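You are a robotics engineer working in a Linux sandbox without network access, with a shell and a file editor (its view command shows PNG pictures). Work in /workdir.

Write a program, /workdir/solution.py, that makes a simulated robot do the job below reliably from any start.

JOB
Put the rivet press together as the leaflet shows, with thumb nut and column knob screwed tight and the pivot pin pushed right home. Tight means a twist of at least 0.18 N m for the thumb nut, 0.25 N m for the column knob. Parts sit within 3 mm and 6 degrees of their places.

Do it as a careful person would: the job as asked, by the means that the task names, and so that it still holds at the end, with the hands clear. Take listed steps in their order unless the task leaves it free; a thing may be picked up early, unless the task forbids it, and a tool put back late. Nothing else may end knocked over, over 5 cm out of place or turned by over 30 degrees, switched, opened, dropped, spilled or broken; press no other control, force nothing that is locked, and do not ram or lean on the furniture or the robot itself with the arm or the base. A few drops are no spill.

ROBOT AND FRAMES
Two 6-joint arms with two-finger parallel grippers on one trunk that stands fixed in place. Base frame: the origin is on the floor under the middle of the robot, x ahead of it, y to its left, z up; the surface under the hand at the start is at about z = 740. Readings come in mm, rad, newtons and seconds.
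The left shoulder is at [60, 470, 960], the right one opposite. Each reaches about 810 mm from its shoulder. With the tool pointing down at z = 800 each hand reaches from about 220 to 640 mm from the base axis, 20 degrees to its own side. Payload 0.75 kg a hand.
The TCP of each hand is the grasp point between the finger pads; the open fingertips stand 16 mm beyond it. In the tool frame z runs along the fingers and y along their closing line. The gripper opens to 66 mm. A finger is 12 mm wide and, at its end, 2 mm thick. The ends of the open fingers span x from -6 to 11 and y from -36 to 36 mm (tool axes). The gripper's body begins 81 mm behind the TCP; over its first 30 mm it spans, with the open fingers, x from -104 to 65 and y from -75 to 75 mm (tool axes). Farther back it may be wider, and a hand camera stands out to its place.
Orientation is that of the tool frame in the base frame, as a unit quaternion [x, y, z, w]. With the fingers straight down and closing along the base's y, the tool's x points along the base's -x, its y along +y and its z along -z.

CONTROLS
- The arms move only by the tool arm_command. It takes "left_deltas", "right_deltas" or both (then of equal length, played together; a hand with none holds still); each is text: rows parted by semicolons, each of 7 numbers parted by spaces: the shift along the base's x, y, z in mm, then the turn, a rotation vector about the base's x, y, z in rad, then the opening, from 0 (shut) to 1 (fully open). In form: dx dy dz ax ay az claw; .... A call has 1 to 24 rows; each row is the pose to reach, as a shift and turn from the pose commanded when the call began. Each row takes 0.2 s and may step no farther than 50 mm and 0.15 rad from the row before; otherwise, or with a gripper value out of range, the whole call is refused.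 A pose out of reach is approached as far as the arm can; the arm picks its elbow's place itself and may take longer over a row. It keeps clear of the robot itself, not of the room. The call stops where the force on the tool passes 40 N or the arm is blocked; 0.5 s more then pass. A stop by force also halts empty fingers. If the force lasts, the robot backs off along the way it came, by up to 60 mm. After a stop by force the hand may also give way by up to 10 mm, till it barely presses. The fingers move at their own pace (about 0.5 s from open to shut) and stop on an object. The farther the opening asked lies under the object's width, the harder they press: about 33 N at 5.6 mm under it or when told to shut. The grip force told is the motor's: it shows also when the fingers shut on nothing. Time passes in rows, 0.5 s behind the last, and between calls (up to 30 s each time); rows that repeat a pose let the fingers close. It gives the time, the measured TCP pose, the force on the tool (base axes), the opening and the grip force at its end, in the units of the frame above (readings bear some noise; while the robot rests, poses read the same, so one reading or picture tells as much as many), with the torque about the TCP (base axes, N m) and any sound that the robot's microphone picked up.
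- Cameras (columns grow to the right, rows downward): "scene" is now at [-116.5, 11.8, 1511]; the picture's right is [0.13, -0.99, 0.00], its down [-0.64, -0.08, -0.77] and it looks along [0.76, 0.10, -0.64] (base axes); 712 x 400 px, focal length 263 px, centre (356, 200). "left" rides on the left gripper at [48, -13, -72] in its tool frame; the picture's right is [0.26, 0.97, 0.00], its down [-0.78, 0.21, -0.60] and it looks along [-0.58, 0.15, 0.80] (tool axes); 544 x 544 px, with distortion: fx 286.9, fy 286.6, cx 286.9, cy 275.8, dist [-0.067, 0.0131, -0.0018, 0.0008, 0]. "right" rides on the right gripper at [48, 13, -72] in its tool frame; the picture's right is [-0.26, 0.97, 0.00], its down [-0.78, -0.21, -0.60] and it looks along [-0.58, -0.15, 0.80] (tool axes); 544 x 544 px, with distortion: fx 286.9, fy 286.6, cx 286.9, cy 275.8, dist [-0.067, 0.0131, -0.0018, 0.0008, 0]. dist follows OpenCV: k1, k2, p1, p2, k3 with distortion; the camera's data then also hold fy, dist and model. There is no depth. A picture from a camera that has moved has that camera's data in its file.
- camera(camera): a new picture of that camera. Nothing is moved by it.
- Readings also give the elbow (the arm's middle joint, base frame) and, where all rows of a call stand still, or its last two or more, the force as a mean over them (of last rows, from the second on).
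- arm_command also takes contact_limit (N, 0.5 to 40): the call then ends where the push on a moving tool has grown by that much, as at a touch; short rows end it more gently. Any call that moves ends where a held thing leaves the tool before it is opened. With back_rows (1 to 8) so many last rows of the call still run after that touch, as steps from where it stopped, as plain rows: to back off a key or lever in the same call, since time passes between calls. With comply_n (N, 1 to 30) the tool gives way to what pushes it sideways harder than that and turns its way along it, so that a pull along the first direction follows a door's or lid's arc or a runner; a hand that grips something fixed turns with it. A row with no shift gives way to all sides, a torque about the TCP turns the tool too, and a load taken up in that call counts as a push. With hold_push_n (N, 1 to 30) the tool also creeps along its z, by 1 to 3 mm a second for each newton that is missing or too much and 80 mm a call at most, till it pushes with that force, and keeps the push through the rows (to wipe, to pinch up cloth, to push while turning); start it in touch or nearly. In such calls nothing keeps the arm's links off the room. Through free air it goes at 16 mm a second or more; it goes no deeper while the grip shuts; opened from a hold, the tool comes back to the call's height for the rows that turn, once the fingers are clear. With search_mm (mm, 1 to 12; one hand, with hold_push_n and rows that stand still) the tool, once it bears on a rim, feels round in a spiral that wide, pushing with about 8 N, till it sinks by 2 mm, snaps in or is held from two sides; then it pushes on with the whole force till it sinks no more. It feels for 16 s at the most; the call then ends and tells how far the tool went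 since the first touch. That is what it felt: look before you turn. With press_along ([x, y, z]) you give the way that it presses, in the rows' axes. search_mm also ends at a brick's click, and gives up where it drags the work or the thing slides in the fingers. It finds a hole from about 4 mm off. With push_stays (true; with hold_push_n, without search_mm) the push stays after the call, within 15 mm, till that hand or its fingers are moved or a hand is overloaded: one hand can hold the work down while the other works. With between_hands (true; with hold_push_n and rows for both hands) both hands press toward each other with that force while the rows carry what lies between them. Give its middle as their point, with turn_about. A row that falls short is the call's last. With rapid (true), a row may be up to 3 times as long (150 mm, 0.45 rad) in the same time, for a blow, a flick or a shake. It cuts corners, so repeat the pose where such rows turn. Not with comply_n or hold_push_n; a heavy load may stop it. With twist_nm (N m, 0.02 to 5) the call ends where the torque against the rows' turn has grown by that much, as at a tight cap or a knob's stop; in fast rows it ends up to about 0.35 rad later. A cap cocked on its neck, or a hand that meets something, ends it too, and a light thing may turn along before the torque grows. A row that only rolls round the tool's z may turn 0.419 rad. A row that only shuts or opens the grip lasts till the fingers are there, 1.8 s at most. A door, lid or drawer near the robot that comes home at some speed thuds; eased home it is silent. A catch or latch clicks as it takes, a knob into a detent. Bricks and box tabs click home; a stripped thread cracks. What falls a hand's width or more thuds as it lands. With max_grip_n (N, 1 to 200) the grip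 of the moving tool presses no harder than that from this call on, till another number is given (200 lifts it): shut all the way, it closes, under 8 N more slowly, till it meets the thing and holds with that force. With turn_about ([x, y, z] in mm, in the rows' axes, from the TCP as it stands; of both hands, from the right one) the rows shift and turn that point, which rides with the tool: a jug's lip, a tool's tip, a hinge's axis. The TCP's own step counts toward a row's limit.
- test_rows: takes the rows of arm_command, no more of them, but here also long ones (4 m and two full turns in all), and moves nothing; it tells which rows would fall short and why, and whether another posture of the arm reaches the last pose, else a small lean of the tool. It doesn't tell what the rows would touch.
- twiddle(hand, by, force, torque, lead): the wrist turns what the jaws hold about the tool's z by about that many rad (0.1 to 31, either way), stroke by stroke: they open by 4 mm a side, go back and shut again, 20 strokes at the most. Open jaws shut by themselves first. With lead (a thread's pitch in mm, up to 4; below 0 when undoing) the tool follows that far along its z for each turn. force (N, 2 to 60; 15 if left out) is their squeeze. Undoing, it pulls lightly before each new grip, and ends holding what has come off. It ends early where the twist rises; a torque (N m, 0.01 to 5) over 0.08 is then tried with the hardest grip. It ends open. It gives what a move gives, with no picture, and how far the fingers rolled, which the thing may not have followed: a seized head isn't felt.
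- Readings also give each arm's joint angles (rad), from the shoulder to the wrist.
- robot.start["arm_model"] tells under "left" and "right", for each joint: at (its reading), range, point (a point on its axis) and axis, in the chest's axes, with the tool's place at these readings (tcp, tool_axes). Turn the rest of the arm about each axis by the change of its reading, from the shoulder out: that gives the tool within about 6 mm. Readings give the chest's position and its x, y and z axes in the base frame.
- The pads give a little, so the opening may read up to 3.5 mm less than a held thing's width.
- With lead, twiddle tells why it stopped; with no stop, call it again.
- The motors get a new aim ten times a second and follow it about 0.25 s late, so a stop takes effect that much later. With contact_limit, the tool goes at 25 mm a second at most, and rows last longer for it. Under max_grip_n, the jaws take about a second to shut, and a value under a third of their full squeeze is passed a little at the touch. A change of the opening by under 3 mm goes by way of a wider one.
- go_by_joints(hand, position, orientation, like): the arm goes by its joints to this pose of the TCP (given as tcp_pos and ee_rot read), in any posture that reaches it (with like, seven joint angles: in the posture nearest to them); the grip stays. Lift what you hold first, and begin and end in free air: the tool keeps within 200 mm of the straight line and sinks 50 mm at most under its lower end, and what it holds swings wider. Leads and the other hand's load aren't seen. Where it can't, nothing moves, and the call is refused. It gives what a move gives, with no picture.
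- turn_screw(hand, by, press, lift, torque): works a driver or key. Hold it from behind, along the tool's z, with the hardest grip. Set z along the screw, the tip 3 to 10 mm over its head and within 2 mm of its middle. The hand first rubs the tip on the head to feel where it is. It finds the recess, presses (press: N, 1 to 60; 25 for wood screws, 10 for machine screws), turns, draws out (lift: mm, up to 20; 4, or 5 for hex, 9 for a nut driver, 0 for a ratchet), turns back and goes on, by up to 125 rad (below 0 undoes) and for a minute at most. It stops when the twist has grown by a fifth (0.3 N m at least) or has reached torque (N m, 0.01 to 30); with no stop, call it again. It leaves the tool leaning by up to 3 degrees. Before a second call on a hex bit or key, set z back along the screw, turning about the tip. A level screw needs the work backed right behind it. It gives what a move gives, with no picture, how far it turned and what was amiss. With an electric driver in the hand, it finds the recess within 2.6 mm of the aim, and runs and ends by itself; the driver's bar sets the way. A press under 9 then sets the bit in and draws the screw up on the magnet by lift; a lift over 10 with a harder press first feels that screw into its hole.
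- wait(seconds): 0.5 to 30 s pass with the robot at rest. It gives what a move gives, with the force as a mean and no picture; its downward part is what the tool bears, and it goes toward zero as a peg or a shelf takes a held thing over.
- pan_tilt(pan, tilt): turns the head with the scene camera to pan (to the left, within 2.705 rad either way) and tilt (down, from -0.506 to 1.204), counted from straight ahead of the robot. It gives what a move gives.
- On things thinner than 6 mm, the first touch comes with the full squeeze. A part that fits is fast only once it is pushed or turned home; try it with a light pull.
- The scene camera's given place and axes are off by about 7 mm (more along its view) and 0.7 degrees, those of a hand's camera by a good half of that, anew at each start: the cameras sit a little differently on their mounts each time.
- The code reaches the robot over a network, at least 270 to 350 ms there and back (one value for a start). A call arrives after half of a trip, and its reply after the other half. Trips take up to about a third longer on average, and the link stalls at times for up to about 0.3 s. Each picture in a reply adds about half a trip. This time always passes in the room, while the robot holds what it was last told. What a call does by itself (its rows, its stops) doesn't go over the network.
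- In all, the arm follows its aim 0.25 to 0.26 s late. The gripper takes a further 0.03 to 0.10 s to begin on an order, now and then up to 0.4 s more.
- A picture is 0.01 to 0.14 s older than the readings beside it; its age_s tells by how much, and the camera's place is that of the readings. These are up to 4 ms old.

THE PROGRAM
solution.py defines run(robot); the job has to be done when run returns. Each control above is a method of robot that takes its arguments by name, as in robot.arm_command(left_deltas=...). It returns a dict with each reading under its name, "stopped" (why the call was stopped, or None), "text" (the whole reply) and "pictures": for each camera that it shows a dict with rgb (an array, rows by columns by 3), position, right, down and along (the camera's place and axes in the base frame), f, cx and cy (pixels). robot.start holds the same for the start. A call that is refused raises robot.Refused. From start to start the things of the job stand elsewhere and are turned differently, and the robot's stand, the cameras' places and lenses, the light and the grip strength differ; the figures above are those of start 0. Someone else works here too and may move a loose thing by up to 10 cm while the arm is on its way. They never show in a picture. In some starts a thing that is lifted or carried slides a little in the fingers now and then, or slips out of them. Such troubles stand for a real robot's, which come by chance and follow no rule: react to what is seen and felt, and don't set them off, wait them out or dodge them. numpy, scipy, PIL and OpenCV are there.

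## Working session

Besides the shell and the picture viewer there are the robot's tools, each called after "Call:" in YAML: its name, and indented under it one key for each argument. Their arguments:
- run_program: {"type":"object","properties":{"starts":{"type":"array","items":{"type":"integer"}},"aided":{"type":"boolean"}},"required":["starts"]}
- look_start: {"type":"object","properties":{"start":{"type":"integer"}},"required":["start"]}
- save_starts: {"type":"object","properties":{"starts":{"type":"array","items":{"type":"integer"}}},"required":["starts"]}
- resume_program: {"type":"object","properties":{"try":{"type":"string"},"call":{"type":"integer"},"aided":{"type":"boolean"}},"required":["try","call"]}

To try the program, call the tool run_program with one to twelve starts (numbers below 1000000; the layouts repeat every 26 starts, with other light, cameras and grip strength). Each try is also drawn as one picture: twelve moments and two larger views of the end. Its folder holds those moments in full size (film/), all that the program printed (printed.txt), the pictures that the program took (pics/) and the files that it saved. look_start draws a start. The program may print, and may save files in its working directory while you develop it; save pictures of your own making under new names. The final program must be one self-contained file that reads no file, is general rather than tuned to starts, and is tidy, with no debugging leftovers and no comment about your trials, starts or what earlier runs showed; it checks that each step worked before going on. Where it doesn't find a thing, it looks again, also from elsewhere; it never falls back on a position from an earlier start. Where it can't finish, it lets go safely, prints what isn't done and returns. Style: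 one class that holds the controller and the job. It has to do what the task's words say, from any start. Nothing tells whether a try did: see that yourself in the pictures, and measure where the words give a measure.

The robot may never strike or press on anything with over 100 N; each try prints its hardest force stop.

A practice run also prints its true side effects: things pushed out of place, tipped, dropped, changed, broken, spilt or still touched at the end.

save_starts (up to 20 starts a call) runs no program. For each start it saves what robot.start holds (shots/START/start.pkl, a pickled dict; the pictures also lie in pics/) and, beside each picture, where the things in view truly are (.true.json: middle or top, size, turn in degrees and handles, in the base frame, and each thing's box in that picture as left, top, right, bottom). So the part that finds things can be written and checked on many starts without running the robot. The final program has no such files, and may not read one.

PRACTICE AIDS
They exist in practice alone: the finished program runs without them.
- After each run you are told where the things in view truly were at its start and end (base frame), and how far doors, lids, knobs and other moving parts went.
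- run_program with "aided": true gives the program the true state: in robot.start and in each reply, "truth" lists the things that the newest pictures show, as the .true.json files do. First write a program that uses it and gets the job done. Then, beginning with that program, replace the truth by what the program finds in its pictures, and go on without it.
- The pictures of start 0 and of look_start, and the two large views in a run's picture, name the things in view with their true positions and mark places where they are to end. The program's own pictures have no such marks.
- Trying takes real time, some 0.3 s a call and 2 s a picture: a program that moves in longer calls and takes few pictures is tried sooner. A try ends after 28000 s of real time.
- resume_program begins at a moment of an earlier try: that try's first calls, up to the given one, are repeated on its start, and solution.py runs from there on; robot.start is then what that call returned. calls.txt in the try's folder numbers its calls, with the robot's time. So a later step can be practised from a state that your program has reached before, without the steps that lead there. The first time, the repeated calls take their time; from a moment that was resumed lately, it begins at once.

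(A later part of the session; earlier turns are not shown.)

```bash
cd /workdir; cat src/c_arm.py src/d_parts.py
```

```text
from b_see import *


# ---------------------------------------------------------------- arms

SHOULDER = np.array([60.0, 470.0, 960.0])
UPPER_ARM, FOREARM, TOOL_LENGTH = np.array([60.0, 0.0, 300.0]), 300.0, 199.7
FLANGE = np.array([[0, 0, 1], [0, 1, 0], [-1, 0, 0.0]])
# The joints are the waist, shoulder, elbow, forearm roll, wrist pitch and wrist roll, kept off their stops.
JOINTS_LOW = np.array([-2.0, -1.2, 0.44, -2.2, 0.3, -2.9])
JOINTS_HIGH = np.array([2.0, 1.15, 2.7, 2.2, 2.05, 2.9])
JOINT_STIFFNESS = np.array([150.0, 300.0, 300.0, 150.0, 170.0, 100.0])  # N m / rad
JOINT_FRICTION = np.array([3.0, 19.0, 9.0, 3.0, 4.5, 4.0]) / 1000  # how far a joint trails its aim
JOINT_SAG = np.array([0.0, -18.0, -6.0, 0.0, -3.0, 0.0]) / 1000  # how far its aim has to lead it against its weight
STEADY_BEND = 1.1  # an elbow that is straighter than this makes the hand unsteady
SHOULDER_TORQUE, GRAVITY = 11.7, 9.81
DOWN = np.diag([-1.0, 1.0, -1.0])


def links(shoulder, q):
    """The tool's pose at these joint angles, and a point and the direction of each joint's axis."""
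    waist = turn(EZ * q[0])
    elbow = shoulder + waist @ turn(EY * q[1]) @ UPPER_ARM
    forearm = waist @ turn(EY * (q[1] + q[2] - np.pi / 2))
    wrist = elbow + FOREARM * forearm[:, 0]
    pitched = forearm @ turn(EX * q[3]) @ turn(EY * q[4])
    return Record(tool=pose(wrist + TOOL_LENGTH * pitched[:, 0], pitched @ turn(EX * q[5]) @ FLANGE),
                  points=np.array([shoulder, shoulder, elbow, wrist, wrist, wrist]),
                  axes=np.array([EZ, waist[:, 1], waist[:, 1], forearm[:, 0], pitched[:, 1], pitched[:, 0]]))


def joint_angles(shoulder, T):
    """Joint angles for one tool pose or a stack; out of reach the elbow comes out stretched."""
    x, y, z = np.moveaxis(T[..., :3, 3] - TOOL_LENGTH * T[..., :3, 2] - shoulder, -1, 0)
    upper, crank = norm(UPPER_ARM), np.arctan2(UPPER_ARM[0], UPPER_ARM[2])
    waist = np.arctan2(y, x)
    bend = np.arccos(np.clip((x * x + y * y + z * z - upper ** 2 - FOREARM ** 2) / (2 * upper * FOREARM), -1, 1))
    lean = np.arctan2(np.hypot(x, y), z) - np.arctan2(FOREARM * np.sin(bend), upper + FOREARM * np.cos(bend))
    M = (spun(EY, np.pi / 2 - lean - bend) @ spun(EZ, -waist) @ T)[..., :3, :3] @ FLANGE.T
    return np.stack([waist, lean - crank, bend + crank, np.arctan2(M[..., 1, 0], -M[..., 2, 0]),
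                     np.arccos(np.clip(M[..., 0, 0], -1, 1)), np.arctan2(M[..., 0, 1], M[..., 0, 2])], -1)


def strain(q):
    """How awkward a posture is: 0 at ease, growing toward the limits, inf beyond them."""
    margin = np.minimum(q - JOINTS_LOW, JOINTS_HIGH - q)
    cost = (np.maximum(1 - margin / 0.35, 0) ** 2).sum(-1) + 0.15 * q[..., 3] ** 2 + 0.03 * q[..., 5] ** 2
    return np.where(margin.min(-1) > 0, cost, np.inf)


def shoulder_reserve(q, mass):
    """How much more torque (N m) the shoulder has than it needs to raise the arm with a load, for a stack too."""
    lean, slope = q[..., 1], q[..., 1] + q[..., 2] - np.pi / 2
    elbow = UPPER_ARM[2] * np.sin(lean) + UPPER_ARM[0] * np.cos(lean)
    wrist = elbow + FOREARM * np.cos(slope)
    tool = wrist + TOOL_LENGTH * (np.cos(slope) * np.cos(q[..., 4]) - np.sin(slope) * np.sin(q[..., 4]) * np.cos(q[..., 3]))
    return SHOULDER_TORQUE - (0.75 * elbow + 0.6 * wrist + (0.6 + mass) * tool) * GRAVITY / 1000


def leverage(arm, point):
    """How a point of the tool moves and turns with each joint (6 x 6)."""
    return np.c_[cross(arm.axes, point - arm.points), arm.axes].T


# ---------------------------------------------------------------- hands

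FULL_GAP = 66.0
PAD = np.array([2.7, 0.0, 12.0])  # where the fingers pinch, in the tool frame
LEFT_CAMERA = pose((48.2, -12.75, -71.9), turn(turn_vector([[0.2557, -0.776, -0.5768], [0.9668, 0.2052, 0.1528],
                                                            [0, -0.5966, 0.8025]])))
RIGHT_CAMERA = np.diag([1, -1, 1, 1.0]) @ LEFT_CAMERA @ np.diag([-1, 1, 1, 1.0])
# A finger's straight edges and its solids, with the jaws shut; the other finger is its mirror image.
FINGER_LINES = np.array([[(7.5, 0.0, 16.8), (-2.1, 0.0, 16.5)], [(-2.2, 0.0, 15.8), (-26.1, 6.6, -50.6)],
                         [(7.6, 1.8, 17.8), (17.6, 23.1, -31.8)], [(1.6, 1.9, -0.8), (-17.4, 7.0, -54.0)]])
FINGER = [solid(corners) for corners in (
    [(7.6, 0, 16.5), (-2.2, 0, 16.5), (7.6, 1.6, 16.5), (-2.2, 1.6, 16.5), (-27.5, 7, -50), (-25.5, 7, -57),
     (17.5, 6, -36), (16.5, 25, -32), (17.5, 8, -58)],
    [(17.5, 6, -36), (16.5, 25, -32), (26.5, 6, -47), (28.5, 7, -53), (24.5, 7, -59), (24.5, 28, -45),
     (26.5, 28, -52), (22.5, 28, -58)],
    [(19.5, 7, -56), (-19.5, 7, -56), (19.5, 7, -80), (-19.5, 7, -80), (19.5, 28, -56), (19.5, 28, -80)])]
# The rail, the camera, the housing on the back of the hand and the wrist.
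PALM = [solid([(x, y, z) for x in xs for y in ys for z in zs]) for xs, ys, zs in (
    ((-23, 23), (-76, 76), (-100, -70)), ((23, 65), (-26, 26), (-105, -69)), ((-105, -23), (-25, 25), (-140, -84)),
    ((-40, 40), (-42, 42), (-225, -100)))]


def skin_of(solids):
    """Points on the solids of a hand, closest together toward the fingertips."""
    weights = np.array([(i, j, 32 - i - j) for i in range(33) for j in range(33 - i)]) / 32
    points = np.vstack([s.corners for s in solids] + [weights @ face for s in solids for face in s.faces])
    cell = np.select([points[:, 2] > -4, points[:, 2] > -40, points[:, 2] > -68], [3.0, 6.0, 10.0], 15.0)
    first = np.unique(np.c_[np.floor(points / cell[:, None]), cell], axis=0, return_index=True)[1]
    return points[first]


FINGER_SKIN, PALM_SKIN = skin_of(FINGER), skin_of(PALM)


def finger_frames(gap):
    return [pose(EY * side * gap / 2, np.diag([1, side, 1])) for side in (1, -1)]


def hand_skin(gap):
    """Points on the hand (tool frame), and the extra berth that each needs for its distance from the pads."""
    points = np.vstack([apply(T, FINGER_SKIN) for T in finger_frames(gap)] + [PALM_SKIN])
    return points, 0.05 * np.maximum(PAD[2] - 10 - points[:, 2], 0)


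def hand_solids(tool, gap):
    return [(s, tool @ T) for T in finger_frames(gap) for s in FINGER] + [(s, tool) for s in PALM]


def mask_fingers(view, tool, gap):
    covered = np.zeros(view.clear.shape, np.uint8)
    for part, T in hand_solids(tool, gap)[:2 * len(FINGER)]:
        pixels = np.clip(project(view, apply(T, part.corners))[0], -3000, 3000)
        cv2.fillConvexPoly(covered, cv2.convexHull(np.rint(pixels).astype(np.int32)), 1)
    view.clear = cv2.dilate(covered, np.ones((9, 9), np.uint8)) == 0


def camera_mount(view, nominal, gap):
    """Where a camera really sits on its hand, from the edges of the fingers in its picture."""
    along = np.linspace(0.06, 0.94, 30)[:, None]
    lines = [apply(T, a + (b - a) * along[::4 if norm(b - a) < 20 else 1])
             for a, b in FINGER_LINES for T in finger_frames(gap)]
    points = np.vstack(lines)
    tangents = np.vstack([np.tile(unit(line[-1] - line[0]), (len(line), 1)) for line in lines])
    prior = np.diag([1 / 2.5 ** 2] * 3 + [1 / 0.005 ** 2] * 3)
    view.T = nominal
    for spread in np.repeat([12, 8, 5, 3, 2, 1, 1, 0.7], 2):
        pixels, depth, normal, slope = trace(view, points, tangents)
        offset, trust = edge_offsets(view, pixels, normal, spread)
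        weight = 0.3 * trust * in_sight(view, pixels, depth) / spread ** 2
        J = -np.c_[slope, cross(points - view.T[:3, 3], slope)]
        view.T = nudged(view.T, np.linalg.solve(prior + J.T @ (J * weight[:, None]),
                                                prior @ difference(nominal, view.T) + J.T @ (weight * offset)))
    return view.T
from c_arm import *


# ---------------------------------------------------------------- the press

TABLE = 740.0
BOARD = 8.8
PLATFORM = shape(200, box((-200, 190), (-650, 650), (TABLE, 840), "black"))

BODIES = {
    "foot": shape(5, box((-60, 60), (-90, 90), (2, 24), "teal", 2), box((-11, 11), (44, 66), (24, 116), "steel", 1),
                  post(0, 55, (116, 130), 7.8, "steel", 1), post(0, -50, (24, 40), 32, "teal", 0.3),
                  post(0, -50, (24, 40), 12.4), post(-42, -5, (24, 35), 6, "steel", 1),
                  post(42, -5, (24, 40), 5.8, "steel", 1)),
    "die board": shape(8, box((-125, 125), (-100, 100), (0, BOARD), "board", 0.5),
                       box((35, 65), (-80, -50), (BOARD, 20), "wood"),
                       box((-80, -40), (-69, -56), (BOARD, 17), "wood"),
                       post(50, 0, (BOARD, 17), 5, "wood"), post(50, 60, (BOARD, 17), 7, "wood")),
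    "ram board": shape(8, box((-125, 125), (-100, 100), (0, BOARD), "board", 0.5),
                       box((-28, 8), (42, 78), (BOARD, 39), "wood"), post(-10, 0, (BOARD, 17), 14, "wood", 1),
                       box((62.5, 67.5), (59, 82.5), (BOARD, 16.5), "wood"),
                       box((82.5, 87.5), (59, 82.5), (BOARD, 16.5), "wood"),
                       box((68, 82), (18, 32), (BOARD, 17), "wood"), box((2, 14), (-69, -61), (BOARD, 16.5), "wood"),
                       box((-37, -31), (-74, -56), (BOARD, 26), "wood"),
                       box((-15, -9), (-74, -56), (BOARD, 26), "wood")),
    "leaflet": shape(12, moved(box((0, 3), (-210, 210), (0, 303), "paper"), spun(EY, 30 * DEG))),
    "die": shape(2, post(0, 0, (0, 14), 11.6, "brass", 0.5), post(0, 0, (14, 28), 22, "brass", 0.7)),
    "guide": shape(3, box((-53, 53), (-8, 14), (0, 8), "orange"), box((-22, 22), (-14, -8), (0, 32), "orange", 0.5),
                   post(-42, 3, (0, 8), 7), post(42, 3, (0, 8), 7)),
    "thumb nut": shape(2, post(0, 0, (0, 24), 14, "steel"), post(0, 0, (24, 36), 26.5, "steel")),
    "spacer": shape(3, box((-18, 18), (-18, 18), (0, 64), "steel"), box((-11.4, 11.4), (-11.4, 11.4), (0, 64))),
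    "head": shape(4, box((-18, 18), (-73, 73), (0, 32), "teal"), box((-11.4, 11.4), (41.1, 63.9), (0, 32)),
                  box((-16, -7.8), (-31.7, 1.1), (32, 87.3), "teal"), box((7.8, 16), (-31.7, 1.1), (32, 87.3), "teal"),
                  box((-7.8, 7.8), (-31.7, 1.1), (32, 68.3), "teal"), box((-7.8, 7.8), (-28.2, -2.4), (63, 68.3)),
                  post(0, -52.5, (32, 35), 30.7, "teal"), post(0, -52.5, (32, 35), 24.7),
                  post(0, -52.5, (0, 32), 14.6), rod((-16, -15.3, 75.3), (16, -15.3, 75.3), 9)),
    "knob": shape(2.5, post(0, 0, (0, 14), 29.6, "black"), post(0, 0, (14, 30), 37.3, "black")),
    "spring": shape(2, post(0, 0, (0.5, 26), 21, "steel", 1), post(0, 0, (0.5, 26), 17)),
    "ram": shape(2.5, post(0, 0, (0, 9), 10.5, "brass"), post(0, 0, (9, 78), 13.8, "steel", 0.5),
                 post(0, 0, (78, 90), 24.5, "black", 1)),
    "lever": shape(3, box((-6.9, 6.9), (59, 83), (0, 24), "black"), box((-6.8, 6.8), (14.4, 59), (8.2, 24), "black"),
                   rod((0, 15.4, 20), (0, -25.5, 40), 9.4, "steel"), rod((0, -25, 40), (0, -77.5, 67), 17.8, "red"),
                   rod((-6.9, 71, 12), (6.9, 71, 12), 9)),
    "pin": shape(2, post(0, 0, (0, 38), 7.8, "steel", 1), post(0, 0, (38, 54), 17.4, "brass")),
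}

# Turns that leave a part as it is.
UNIQUE = pose()[None]
ROUND = spun(EZ, np.arange(24) * np.pi / 12)


def reversible(turns, height):
    return np.vstack([turns, turns @ pose(height * EZ, turn(EX * np.pi))])


def leaning(*degrees):
    """The upward direction, in its own frame, of a round part whose axis leans that much."""
    return [turn(EY * angle * DEG) @ EZ for angle in degrees]


def part(on, seat, depth, pinches, twins, rests, lead=(0, 0, 0), way=EZ, pitch=None, twist=None, mass=0.08, push=3.0):
    """A part's seat on another, how far out along `way` its point `lead` meets the rim, its pinches and its rests.

    A pinch is (point, closing axis, width, cost); a rest is the part's own direction that points up.
    """
    return Record(on=on, seat=seat, depth=depth, pinches=pinches, twins=twins, rests=rests, lead=lead, way=way,
                  pitch=pitch, twist=twist, mass=mass, push=push)


# The parts in the order of the leaflet.
PARTS = {
    "die": part("foot", pose((0, -50, 26)), 14, [((0, 0, 22.5), EX, 22, 0), ((0, 0, 5), EX, 11.6, 1)], ROUND,
                leaning(0, 90, 180)),
    "guide": part("foot", pose((0, -8, 24)), 16,
                  [((0, -11, 22), EY, 6, 0.8), ((0, -11, 22), EX, 44, 0), ((0, -11, 7), EX, 44, 1.5)],
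                  UNIQUE, [EZ, EY, -EY], lead=(42, 3, 0)),
    "thumb nut": part("foot", pose((42, -5, 32)), 8, [((0, 0, 30), EX, 26.5, 0), ((0, 0, 12), EX, 14, 1)], ROUND,
                      leaning(0, 75, 90, 180), pitch=1.0, twist=0.18),
    "spacer": part("foot", pose((0, 55, 24)), 92, [((0, 0, 48), EX, 36, 0), ((0, 0, 34), EX, 36, 0.2)],
                   reversible(ROUND[::6], 64), [EZ, EX], mass=0.15),
    "head": part("foot", pose((0, 2.5, 88)), 28, [((0, -7, 52), EX, 32, 0), ((0, -15.3, 48), EY, 32.8, 1)],
                 UNIQUE, [EZ, EX, -EX], lead=(0, 52.5, 0), mass=0.46),
    "knob": part("foot", pose((0, 55, 120)), 10, [((0, 0, 22), EX, 37.3, 0)], ROUND, leaning(0, 75, 90, 180),
                 pitch=1.25, twist=0.25),
    "spring": part("head", pose((0, -52.5, 32)), 3, [((0, 0, 17), EX, 21, 0)], reversible(ROUND, 26.5),
                   leaning(0, 90)),
    "ram": part("head", pose((0, -52.5, -19)), 77, [((0, 0, 85), EX, 24.5, 0), ((0, 0, 62), EX, 13.8, 0.5)],
                ROUND, leaning(0, 86, 180)),
    "lever": part("head", pose((0, -86.3, 63.3)), 24, [((0, 30, 18), EX, 13.6, 0)], UNIQUE, [EZ, EX, -EX],
                  lead=(0, 71, 0)),
    "pin": part("head", pose((-22, -15.3, 75.3), turn(EY * np.pi / 2)), 38, [((0, 0, 47), EX, 17.4, 0)],
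                ROUND, leaning(90, 83, 180), way=EX, push=7.0),
}
SPARE = 14.0  # how much wider than a part the fingers are opened around it
RUN_UP = 40.0  # how far the hand stands back before it takes a part


def resting(body, up, yaws=0.0):
    """Poses of a body that rests on z = 0 with its middle over the origin and `up` pointing up."""
    T = pose(axes=aligning(up, EZ))
    return spun(EZ, yaws) @ shifted(T, -np.r_[apply(T, body.middle)[:2], apply(T, body.point)[:, 2].min()])


def grips_of(body, pinches):
    """The tool poses, in a body's frame, in which the hand can come, pinch it and touch it nowhere else."""
    rows = []
    for point, axis, width, cost in pinches:
        shut, wide = hand_skin(width)[0], hand_skin(width + SPARE)[0]
        swept = np.vstack([wide - back * EZ for back in np.linspace(0, RUN_UP, 6)])
        for side in (1, -1):
            first = np.array([cross(side * axis, -EZ), side * axis, -EZ]).T
            for pitch in np.arange(-180, 180, 10) * DEG:
                T = pose(point, first @ turn(EY * pitch)) @ pose(-PAD)
                if (body_distance(body, pose(), apply(T, shut), 3).min() > -0.6
                        and body_distance(body, pose(), apply(T, swept), 5).min() > 3):
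                    rows.append((T, width, cost, abs(pitch) < 1e-6))
    return Record(**dict(zip(("T", "width", "cost", "axial"), map(np.array, zip(*rows)))))


# ---------------------------------------------------------------- dragging the foot

# Where both threads of the press are well within the left arm's reach and the pin's side faces the right arm.
WORKPLACE = pose((320, 105, TABLE), turn(EZ * -110 * DEG))
BOSS = np.array([0.0, -50.0, 34.0])  # where the foot is gripped
BOSS_PINCHES = [(BOSS, turn(EZ * angle * DEG) @ EY, 32, (angle / 30) ** 2) for angle in (-40, -20, 0, 20, 40)]
TRAIL = 105.0  # how far behind its boss the dragged foot pivots
DRAG_LIFT, DRAG_PULL = 14.0, 24.0  # N


def on_plan(T):
    """Where a foot has its boss and which way that points, as complex numbers."""
    return complex(*apply(T, BOSS)[:2]), -complex(*unit(T[:2, 1]))


def off_plan(boss, ahead):
    flat = pose(np.stack([boss.real, boss.imag, np.full(np.shape(boss), TABLE)], -1))
    return flat @ spun(EZ, np.angle(1j * ahead)) @ pose(-BOSS * (1, 1, 0))


def misplacement(boss, ahead):
    """How far the foot is from the workplace; under 1 is near enough."""
    goal, facing = on_plan(WORKPLACE)
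    off = boss - goal - 50 * (ahead - facing)
    return (off.real / 30) ** 2 + (off.imag / 40) ** 2 + (np.angle(ahead / facing) / (25 * DEG)) ** 2


def trailing(boss, ahead, stops):
    """The foot on plan (by leg, step and way) as its boss is led through the stops (by leg and way)."""
    share, bosses, aheads = np.linspace(0, 1, 11)[:, None], [], []
    for stop in stops:
        way = stop - boss + 1e-6
        askew = 2 * np.arctan(np.tan(np.angle(ahead / way) / 2) * np.exp(-share * np.abs(way) / TRAIL))
        bosses.append(boss + share * way)
        aheads.append(np.exp(1j * (np.angle(way) + askew)))
        boss, ahead = stop, aheads[-1][-1]
    return np.array(bosses), np.array(aheads)


def floor_plan(body, T):
    """A function that tells how far points on plan are from a body."""
    free = np.ones((400, 600), np.uint8)
    cv2.fillConvexPoly(free, cv2.convexHull(np.int32(apply(T, body.skin)[:, 1::-1] / 2 + (300, 0))), 0)
    distance = 2 * cv2.distanceTransform(free, cv2.DIST_L2, 5)
    return lambda points: distance[np.int16(points.real / 2).clip(0, 399), np.int16(points.imag / 2 + 300).clip(0, 599)]
```

```bash
cd /workdir; cat src/f_state.py src/g_move.py
```

```text
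from e_find import *


# ---------------------------------------------------------------- the job

# What a hand's readings may be off by: joint zeros, tool and shoulder places, stray (which changes as the arm
# moves) and the camera's mount.
HAND_DOUBT = np.r_[np.array([1.3, 0.8, 0.9, 4.5, 2.0, 2.5]) * DEG, [3.0, 2.0, 6.0], [2.0] * 3,
                   [0.7] * 3, [0.3 * DEG] * 3, [0.3] * 3, [0.15 * DEG] * 3]
STRAY = np.arange(12, 18)
GRIP_DOUBT = np.array([0.8, 0.8, 0.8, 1.5 * DEG, 3 * DEG, 1.5 * DEG])  # how a part may shift about the pads
# How far off a thing may be where it is first seen: a loose part, a large thing, and that laid flat on the table.
FOUND_DOUBT = np.array([4, 4, 4, 7 * DEG, 7 * DEG, 8 * DEG])
LANDMARK_DOUBT = np.array([12, 12, 10, 3 * DEG, 3 * DEG, 7 * DEG])
FLAT_DOUBT = np.array([12, 12, 0.3, 0.003, 0.003, 4 * DEG])
DRAGGED_DOUBT = np.array([4, 4, 0.3, 0.003, 0.003, 6 * DEG])
LANDMARKS = ("foot", "die board", "ram board")
SCAN = 2 * np.pi * np.minimum(np.arange(24) / 22, 1)  # phases of one to and fro that ends at rest
STROKE = 2.7  # how far the wrist rolls either way when screwing


class Setback(Exception):
    """A step that did not work out."""


class RivetPressJob:
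    """Drives both arms, keeps track of hands and parts with a Kalman filter, and does the assembly."""

    def __init__(self, robot):
        self.robot = robot
        self.hands = []
        for side, name, nominal in ((1, "left", LEFT_CAMERA), (-1, "right", RIGHT_CAMERA)):
            mount = camera_mount(develop(robot.start["pictures"][name]), nominal, robot.start[name + "_finger_gap"])
            self.hands.append(Record(
                name=name, side=side, shoulder=SHOULDER * (1, side, 1), mount=mount, error=np.zeros(24),
                slots=24 * len(self.hands) + np.arange(24), read=None, aim=None, opening=FULL_GAP, load=None,
                sag=JOINT_SAG.copy(), friction=JOINT_FRICTION.copy(), going=np.zeros(6), give=np.zeros(6)))
        self.things = {name: Record(name=name, body=body, T=None, holder=None, slots=48 + 6 * i + np.arange(6))
                       for i, (name, body) in enumerate(BODIES.items())}
        self.grips = {name: grips_of(BODIES[name], part.pinches) for name, part in PARTS.items()}
        self.mounted = []
        self.grips["foot"] = grips_of(BODIES["foot"], BOSS_PINCHES)
        self.cov = np.diag(np.r_[HAND_DOUBT, HAND_DOUBT, np.ones(6 * len(BODIES))] ** 2)
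        self.note(robot.start)

    # ------------------------------------------------------------ where hands and things are

    def other(self, hand):
        return self.hands[hand is self.hands[0]]

    def note(self, reply):
        """Takes in the readings of a reply."""
        for hand in self.hands:
            read = pose(reply[hand.name + "_tcp_pos"], Rotation.from_quat(reply[hand.name + "_ee_rot"]).as_matrix())
            if hand.read is not None:
                moved = difference(read, hand.read)
                kept = np.exp(-max(norm(moved[:3]) + 150 * norm(moved[3:]) - 0.6, 0) / 200)
                stray = hand.slots[STRAY]
                hand.error[STRAY] *= kept
                self.cov[stray] *= kept
                self.cov[:, stray] *= kept
                self.cov[stray, stray] += (1 - kept ** 2) * HAND_DOUBT[STRAY] ** 2
            hand.read, hand.q = read, joint_angles(hand.shoulder, read)
            hand.gap = reply[hand.name + "_finger_gap"]
            hand.force = np.array(reply.get(hand.name + "_mean force", reply[hand.name + "_ft_force"]))
            hand.twist = -float(read[:3, 2] @ reply[hand.name + "_torque"])
        self.readings = reply
        return reply

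    def tool(self, hand, q=None, error=None):
        """Where the tool truly is at the given joint readings (by default the present ones)."""
        q, error = hand.q if q is None else q, hand.error if error is None else error
        return nudged(links(hand.shoulder + error[9:12], q + error[:6]).tool @ pose(error[6:9]), error[STRAY])

    def camera(self, hand, error=None):
        error = hand.error if error is None else error
        return self.tool(hand, error=error) @ nudged(hand.mount, error[18:])

    def posture(self, hand, T):
        """The joint readings at which the tool truly is at T (one pose or a stack)."""
        stray = hand.error[STRAY]
        T = pose(T[..., :3, 3] - stray[:3], turn(-stray[3:]) @ T[..., :3, :3]) @ pose(-hand.error[6:9])
        return joint_angles(hand.shoulder + hand.error[9:12], T) - hand.error[:6]

    def place(self, thing):
        """A thing's pose in the base frame; that of a held thing is kept in the tool frame."""
        return self.tool(thing.holder) @ thing.T if thing.holder else thing.T

    def believe(self, thing, T, cov, holder=None):
        """Starts afresh with a thing at the base frame pose T."""
        back = inverse(self.tool(holder)) if holder else np.eye(4)
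        axes = np.kron(np.eye(2), back[:3, :3])
        thing.T, thing.holder = back @ T, holder
        self.cov[thing.slots] = self.cov[:, thing.slots] = 0
        self.cov[np.ix_(thing.slots, thing.slots)] = axes @ cov @ axes.T

    def forget(self, thing):
        for name in [thing.name] + self.mounted * (thing.name == "foot"):
            self.things[name].T = self.things[name].holder = None

    def unsettle(self, thing, times):
        """Allows for a thing having shifted: about the pads if it is held, and the foot with all that is on it."""
        if thing.holder:
            group, centre, doubt = [thing], PAD, GRIP_DOUBT
        elif thing.name in PARTS:
            group, centre, doubt = [thing], apply(thing.T, thing.body.middle), FOUND_DOUBT / 4
        else:
            group = [thing] + [self.things[name] for name in self.mounted]
            centre, doubt = thing.T[:3, 3], FLAT_DOUBT / 10
        spread = np.zeros((len(self.cov), 6))
        for member in group:
            spread[member.slots] = times * lever_arm(member.T[:3, 3] - centre) * doubt
        self.cov += spread @ spread.T

    def standing(self, *without):
        """(body, pose) of each thing whose place is known."""
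        return [(t.body, self.place(t)) for t in self.things.values()
                if t.T is not None and not any(t is w for w in without)]

    def sensitivity(self, hand, frame):
        """How frame(hand, error=...) is nudged by each entry of the filter's state."""
        J, T = np.zeros((6, len(self.cov))), frame(hand)
        for slot, step in zip(hand.slots, 1e-4 * np.eye(24)):
            J[:, slot] = difference(frame(hand, error=hand.error + step), T) / 1e-4
        return J

    def correct(self, change):
        for hand in self.hands:
            hand.error += change[hand.slots]
        for thing in self.things.values():
            if thing.T is not None:
                thing.T = nudged(thing.T, change[thing.slots])

    def snap(self, hand):
        """A new picture from a hand's camera."""
        view = develop(self.robot.camera(camera=hand.name)["pictures"][hand.name])
        view.hand, view.T, view.readings, view.fits = hand, self.camera(hand), self.readings, {}
        mask_fingers(view, self.tool(hand), hand.gap)
        return view

    def measure(self, view, thing):
        """Corrects hands and things by what the picture shows of one thing; tells whether it was seen."""
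        hand, mate = view.hand, self.other(view.hand)
        for last in (False, True):
            view.T, T = self.camera(hand), self.place(thing)
            view.screens = hand_solids(self.tool(mate), mate.gap)
            H = -lever_arm(T[:3, 3] - view.T[:3, 3]) @ self.sensitivity(hand, self.camera)
            if thing.holder:
                tool = self.tool(thing.holder)
                H += lever_arm(T[:3, 3] - tool[:3, 3]) @ self.sensitivity(thing.holder, self.tool)
            H[:, thing.slots] = np.kron(np.eye(2), tool[:3, :3] if thing.holder else np.eye(3))
            doubt = H @ self.cov @ H.T
            fit = view.fits[thing.name] = fit_pose([view], thing.body, T, doubt, self.standing(thing))
            if fit is None or fit.surprise > 6 or min(fit.match - 0.2, fit.share) < (0.15 if fit.doubt < 6 else 0.3):
                return False
            gain = self.cov @ H.T @ np.linalg.inv(doubt)
            self.correct(gain @ fit.step)
            if last or norm(fit.step[:3]) < 8:
                self.cov -= gain @ (doubt - fit.cov) @ gain.T
                self.cov = (self.cov + self.cov.T) / 2
                view.T = self.camera(hand)
                return True

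    def look(self, hand):
        return self.study(self.snap(hand))

    def sighted(self, hand, thing):
        """A new picture that shows a thing, which is sought ever farther from where it should be."""
        view = self.look(hand)
        for times in (2, 5, 10):
            if thing.name in view.seen:
                break
            self.unsettle(thing, times)
            if self.measure(view, thing):
                view.seen.add(thing.name)
        if thing.name not in view.seen:
            if not thing.holder:
                self.forget(thing)
            raise Setback("the " + thing.name + " is not where it should be")
        return view

    def study(self, view):
        """Measures every known thing in a picture, the largest first."""
        sizes, view.T = {}, self.camera(view.hand)
        for thing in self.things.values():
            if thing.T is not None and thing.name != "leaflet":
                T = self.place(thing)
                distance = norm(apply(T, thing.body.middle) - view.T[:3, 3])
                share = in_sight(view, *project(view, apply(T, thing.body.point))).mean()
                if share > 0.15 and distance < 450:
                    sizes[thing.name] = share * thing.body.radius / distance
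        view.seen = {name for name in sorted(sizes, key=sizes.get, reverse=True)
                     if self.measure(view, self.things[name])}
        view.maps = {}
        return view
class RivetPressJob:
    # ------------------------------------------------------------ moving

    @staticmethod
    def mass(hand):
        return PARTS[hand.load.name].mass if hand.load else 0.0

    def give(self, hand, q, push):
        """How far the joints' aims have to lead them to carry the load and to push (N) at the pads."""
        arm = links(hand.shoulder, q)
        force = push + self.mass(hand) * GRAVITY * EZ
        return force @ leverage(arm, apply(arm.tool, PAD))[:3] / 1000 / JOINT_STIFFNESS

    def take_over(self, hand):
        """Commands the hand to stay where it is, so that its aim is known exactly."""
        hand.going, hand.give = np.zeros(6), self.give(hand, hand.q, 0)
        hand.aim = links(hand.shoulder, hand.q + hand.sag + hand.give).tool
        with suppress(self.robot.Refused):
            self.note(self.robot.go_by_joints(hand=hand.name, position=hand.aim[:3, 3].tolist(),
                                              orientation=Rotation.from_matrix(hand.aim[:3, :3]).as_quat().tolist()))

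    def command(self, hand, steps, **options):
        """Plays up to 24 rows, each a nudge of the hand's aim; returns why the arm stopped, if it did."""
        text = "; ".join(" ".join(f"{value:.5f}" for value in (*step, hand.opening / FULL_GAP)) for step in steps)
        stopped = self.note(self.robot.arm_command(**{hand.name + "_deltas": text}, **options))["stopped"]
        hand.aim = nudged(hand.aim, steps[-1])
        if stopped:
            self.take_over(hand)
        return stopped

    def send(self, hand, aims, **options):
        """Commands joint aims, in as many rows as they need."""
        poses, last = [], hand.aim
        for T in (links(hand.shoulder, q).tool for q in aims):
            step = difference(T, last)
            poses.extend(between(last, T, int(max(norm(step[:3]) / 49, norm(step[3:]) / 0.148)) + 1))
            last = T
        for first in range(0, len(poses), 24):
            stopped = self.command(hand, [difference(T, hand.aim) for T in poses[first:first + 24]], **options)
            if stopped:
                return stopped
        return None

    def paced(self, hand, path):
        """The path with postures put in where the shoulder could not rise fast enough."""
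        for a, b in zip([hand.q, *path], path):
            pace = max(0.022 * shoulder_reserve(a, self.mass(hand)), 0.005)
            yield from np.linspace(a, b, int(max(a[1] - b[1], 0) / pace) + 2)[1:]

    def follow(self, hand, path, push=np.zeros(3), free=True, **options):
        """Leads the joints through postures, aiming ahead by their friction and by a push (N) at the pads.

        A joint that has no way to go is aimed at the middle of its friction, where it neither creeps nor presses.
        """
        aims, anchor, travelled = [], hand.q.copy(), np.zeros(6)
        idle = np.abs(np.subtract(path, hand.q)).max(0) <= 0.0007
        held = np.where(idle & (hand.going != 0), hand.q + hand.sag, joint_angles(hand.shoulder, hand.aim) - hand.give)
        hand.going = hand.going * ~idle
        for q in self.paced(hand, path):
            change = q - anchor
            moving = np.abs(change) > np.where(change * hand.going > 0, 0.0002, 0.0007)
            travelled = np.where(moving, np.where(change * hand.going > 0, travelled, 0) + np.abs(change), travelled)
            hand.going, anchor = np.where(moving, np.sign(change), hand.going), np.where(moving, q, anchor)
            held = np.where(moving, q + hand.sag + hand.going * hand.friction, held)
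            hand.give = self.give(hand, q, push)
            aims.append(held + hand.give)
        stopped = self.send(hand, aims, **options)
        if free and not stopped:
            miss = (held - hand.q - hand.sag - hand.going * hand.friction) * (travelled > 0)
            if np.abs(miss).max() > 0.04:
                self.take_over(hand)
            else:
                hand.sag = JOINT_SAG + np.clip(hand.sag + 0.7 * miss - JOINT_SAG, -JOINT_FRICTION - 0.002,
                                               JOINT_FRICTION + 0.002)
                hand.friction = np.clip(hand.friction + 0.2 * miss * hand.going, JOINT_FRICTION / 2, 2 * JOINT_FRICTION)
        return stopped

    def relax(self, hand):
        self.follow(hand, [hand.q], free=False)

    def inching(self, hand, point, shift):
        """The posture that shifts a point of the tool by a few mm with the wrist and just one more joint."""
        J = leverage(links(hand.shoulder, hand.q + hand.error[:6]), point)[:3]
        joints = [np.abs(cross(J[:, 3], J[:, 4]) @ J[:, :3]).argmax(), 3, 4]
        change = np.zeros(6)
        change[joints] = np.linalg.solve(J[:, joints], shift)
        change[:3] *= norm(J[:, :3] @ change[:3]) > 0.7
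        return hand.q + change

    def roll(self, hand, angle, step=0.4, **options):
        """Turns the wrist alone, to the given joint angle."""
        by = angle - joint_angles(hand.shoulder, hand.aim)[5]
        angles = np.linspace(0, by, int(abs(by) / step) + 2)[1:]
        return self.command(hand, np.outer(angles, np.r_[0, 0, 0, hand.aim[:3, 2]]), **options)

    def set_gap(self, hand, gap, **options):
        """Opens or shuts the fingers where the hand is."""
        hand.opening = float(np.clip(gap, 0, FULL_GAP))
        return self.send(hand, [joint_angles(hand.shoulder, hand.aim)] * 2, **options)

    def straight(self, hand, T, step):
        """Postures along the straight way of the tool to T, slowing down at its end."""
        start = self.tool(hand)
        way = difference(T, start)
        count = int((norm(way[:3]) + 150 * norm(way[3:])) / step) + 2
        eased = 1 - (1 - np.arange(1, count + 1) / count) ** 1.5
        path = self.posture(hand, nudged(start, np.outer(eased, way)))
        if path[:, 2].min() < JOINTS_LOW[2] - 0.1 or np.abs(np.diff(path, axis=0)).max() > 1:
            raise Setback("the arm does not reach that far")
        return path

    def slide(self, hand, T, step=12.0):
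        """Moves the tool straight to T through free air."""
        self.expect_free(self.follow(hand, self.straight(hand, T, step)))

    def bear(self, hand, T, push=np.zeros(3), step=2.5):
        """Moves the tool straight toward T while it may be in touch with something."""
        return self.follow(hand, self.straight(hand, T, step), push, free=False)

    @staticmethod
    def expect_free(stopped):
        if stopped:
            raise Setback(stopped)

    # ------------------------------------------------------------ keeping clear

    def obstacles(self, hand, *without):
        """What a hand has to keep clear of: things, the robot's platform and the other arm."""
        mate = self.other(hand)
        return Record(bodies=self.standing(hand.load, *without) + [(PLATFORM, np.eye(4))],
                      arms=[self.arm_shape(mate, mate.q, mate.gap)])

    def arm_shape(self, hand, q, gap):
        tool = self.tool(hand, q)
        shoulder, _, elbow, wrist = links(hand.shoulder, q + hand.error[:6]).points[:4]
        return Record(tool=tool, solids=hand_solids(tool, gap),
                      bones=np.vstack([np.linspace(shoulder, elbow, 9), np.linspace(elbow, wrist, 9)]))

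    def room(self, hand, T, gap, obstacles, cargo=None, enough=20.0):
        """The least clearance (up to `enough`) of the hand at T and of cargo, given as points of the tool frame."""
        points, berth = hand_skin(gap)
        if cargo is not None:
            points, berth = np.vstack([points, cargo]), np.r_[berth, np.zeros(len(cargo))]
        bones = links(hand.shoulder, self.posture(hand, T) + hand.error[:6]).points[2:4]
        points, berth = np.vstack([apply(T, points), np.linspace(*bones, 9)]), np.r_[berth, np.full(9, 45.0)]
        least = min(enough, (points[:, 2] - berth).min() - TABLE)
        low, high = (points - berth[:, None]).min(0) - enough, (points + berth[:, None]).max(0) + enough
        for body, place in obstacles.bodies:
            middle, half = apply(place, body.middle), np.abs(place[:3, :3]) @ body.bounds.half
            if least > 0 and np.all(middle + half > low) and np.all(middle - half < high):
                least = min(least, (body_distance(body, place, points, enough + berth) - berth).min())
        for arm in obstacles.arms if least > 0 else ():
            least = min(least, (cdist(points, arm.bones).min(1) - berth).min() - 60)
            near = cdist(points, [apply(arm.tool, (0, 0, -70))])[:, 0] < 190 + berth
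            for part, place in arm.solids if near.any() else ():
                distance = solid_distance(part, apply(inverse(place), points[near]))
                least = min(least, (distance - berth[near]).min() - 12)
        return least

    def cargo(self, hand):
        return apply(hand.load.T, hand.load.body.skin) if hand.load else None

    def passable(self, hand, a, b, obstacles, berth):
        """Whether the hand can go from posture a to b by its joints; near a and b it may be as close as there."""
        gap, cargo = max(hand.gap, hand.opening), self.cargo(hand)
        ends = [self.room(hand, self.tool(hand, q), gap, obstacles, cargo) for q in (a, b)]
        length = np.abs(b - a) @ (550, 550, 400, 200, 220, 110) * 0.6
        share = (np.arange(int(length / 14) + 1) + 0.5) / (int(length / 14) + 1)
        for t in np.random.default_rng(0).permutation(share):
            needed = min(berth, ends[0] - 1 + 0.1 * t * length, ends[1] - 1 + 0.1 * (1 - t) * length)
            q = a + t * (b - a)
            if b[1] < a[1] - 0.02 and shoulder_reserve(q, self.mass(hand)) < 0.2:
                return False
            if self.room(hand, self.tool(hand, q), gap, obstacles, cargo) < needed:
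                return False
        return True

    def lifted(self, hand, q, height):
        """Postures above the given one, drawn toward the shoulder as far as reach demands."""
        T = self.tool(hand, q)
        inward = unit((hand.shoulder - T[:3, 3]) * (1, 1, 0))
        options = self.posture(hand, shifted(T, height * EZ + np.outer(np.linspace(0, height, 6), inward)))
        return list(options[np.isfinite(strain(options))][:1])

    def home_pose(self, hand):
        return pose((330, 400 * hand.side, 1030), turn(EZ * -0.25 * hand.side) @ turn(EY * -0.25) @ DOWN)

    def route(self, hand, goal):
        """Postures that lead to the goal posture clear of everything, or None."""
        obstacles, start = self.obstacles(hand), hand.q
        home = self.posture(hand, self.home_pose(hand))
        ways = [[]]
        for height in (50, 110, 190):
            up, down = self.lifted(hand, start, height), self.lifted(hand, goal, height)
            ways += [up, down, up + down]
        for height in (0, 60, 130):
            ways.append(self.lifted(hand, start, height) + [home] + self.lifted(hand, goal, height))
        random = np.random.default_rng(1)
        for _ in range(60):
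            ways.append([q + random.normal(size=6) * (0.1, 0.15, 0.2, 0.1, 0.15, 0.1) - (0, 0.15, 0, 0, 0, 0)
                         for q in (start, (start + goal) / 2, goal)])
        gap, cargo = max(hand.gap, hand.opening), self.cargo(hand)
        for berth in (18, 9):
            for way in ways:
                stops = [start] + way + [goal]
                if (all(np.isfinite(strain(q)) and self.room(hand, self.tool(hand, q), gap, obstacles, cargo) >= berth
                        for q in way)
                        and all(self.passable(hand, a, b, obstacles, berth) for a, b in zip(stops, stops[1:]))):
                    return stops
        return None

    def travel(self, hand, T):
        """Moves the hand to T on a way that is clear."""
        goal = self.posture(hand, T)
        stops = self.route(hand, goal) if np.isfinite(strain(goal)) else None
        if stops is None:
            raise Setback("there is no clear way for the " + hand.name + " hand")
        path = []
        for a, b in zip(stops, stops[1:]):
            way = difference(self.tool(hand, b), self.tool(hand, a))
            count = int(max(norm(way[:3]) / 30, norm(way[3:]) / 0.11, np.abs(b - a).max() / 0.11)) + 2
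            t = np.arange(1, count + 1)[:, None] / count
            path.extend(a + (b - a) * (t - 0.6 * np.sin(2 * np.pi * t) / (2 * np.pi)))
        self.expect_free(self.follow(hand, path + [goal]))

    def go_home(self, hand):
        if norm(difference(self.home_pose(hand), self.tool(hand))[:3]) > 30:
            self.travel(hand, self.home_pose(hand))
```

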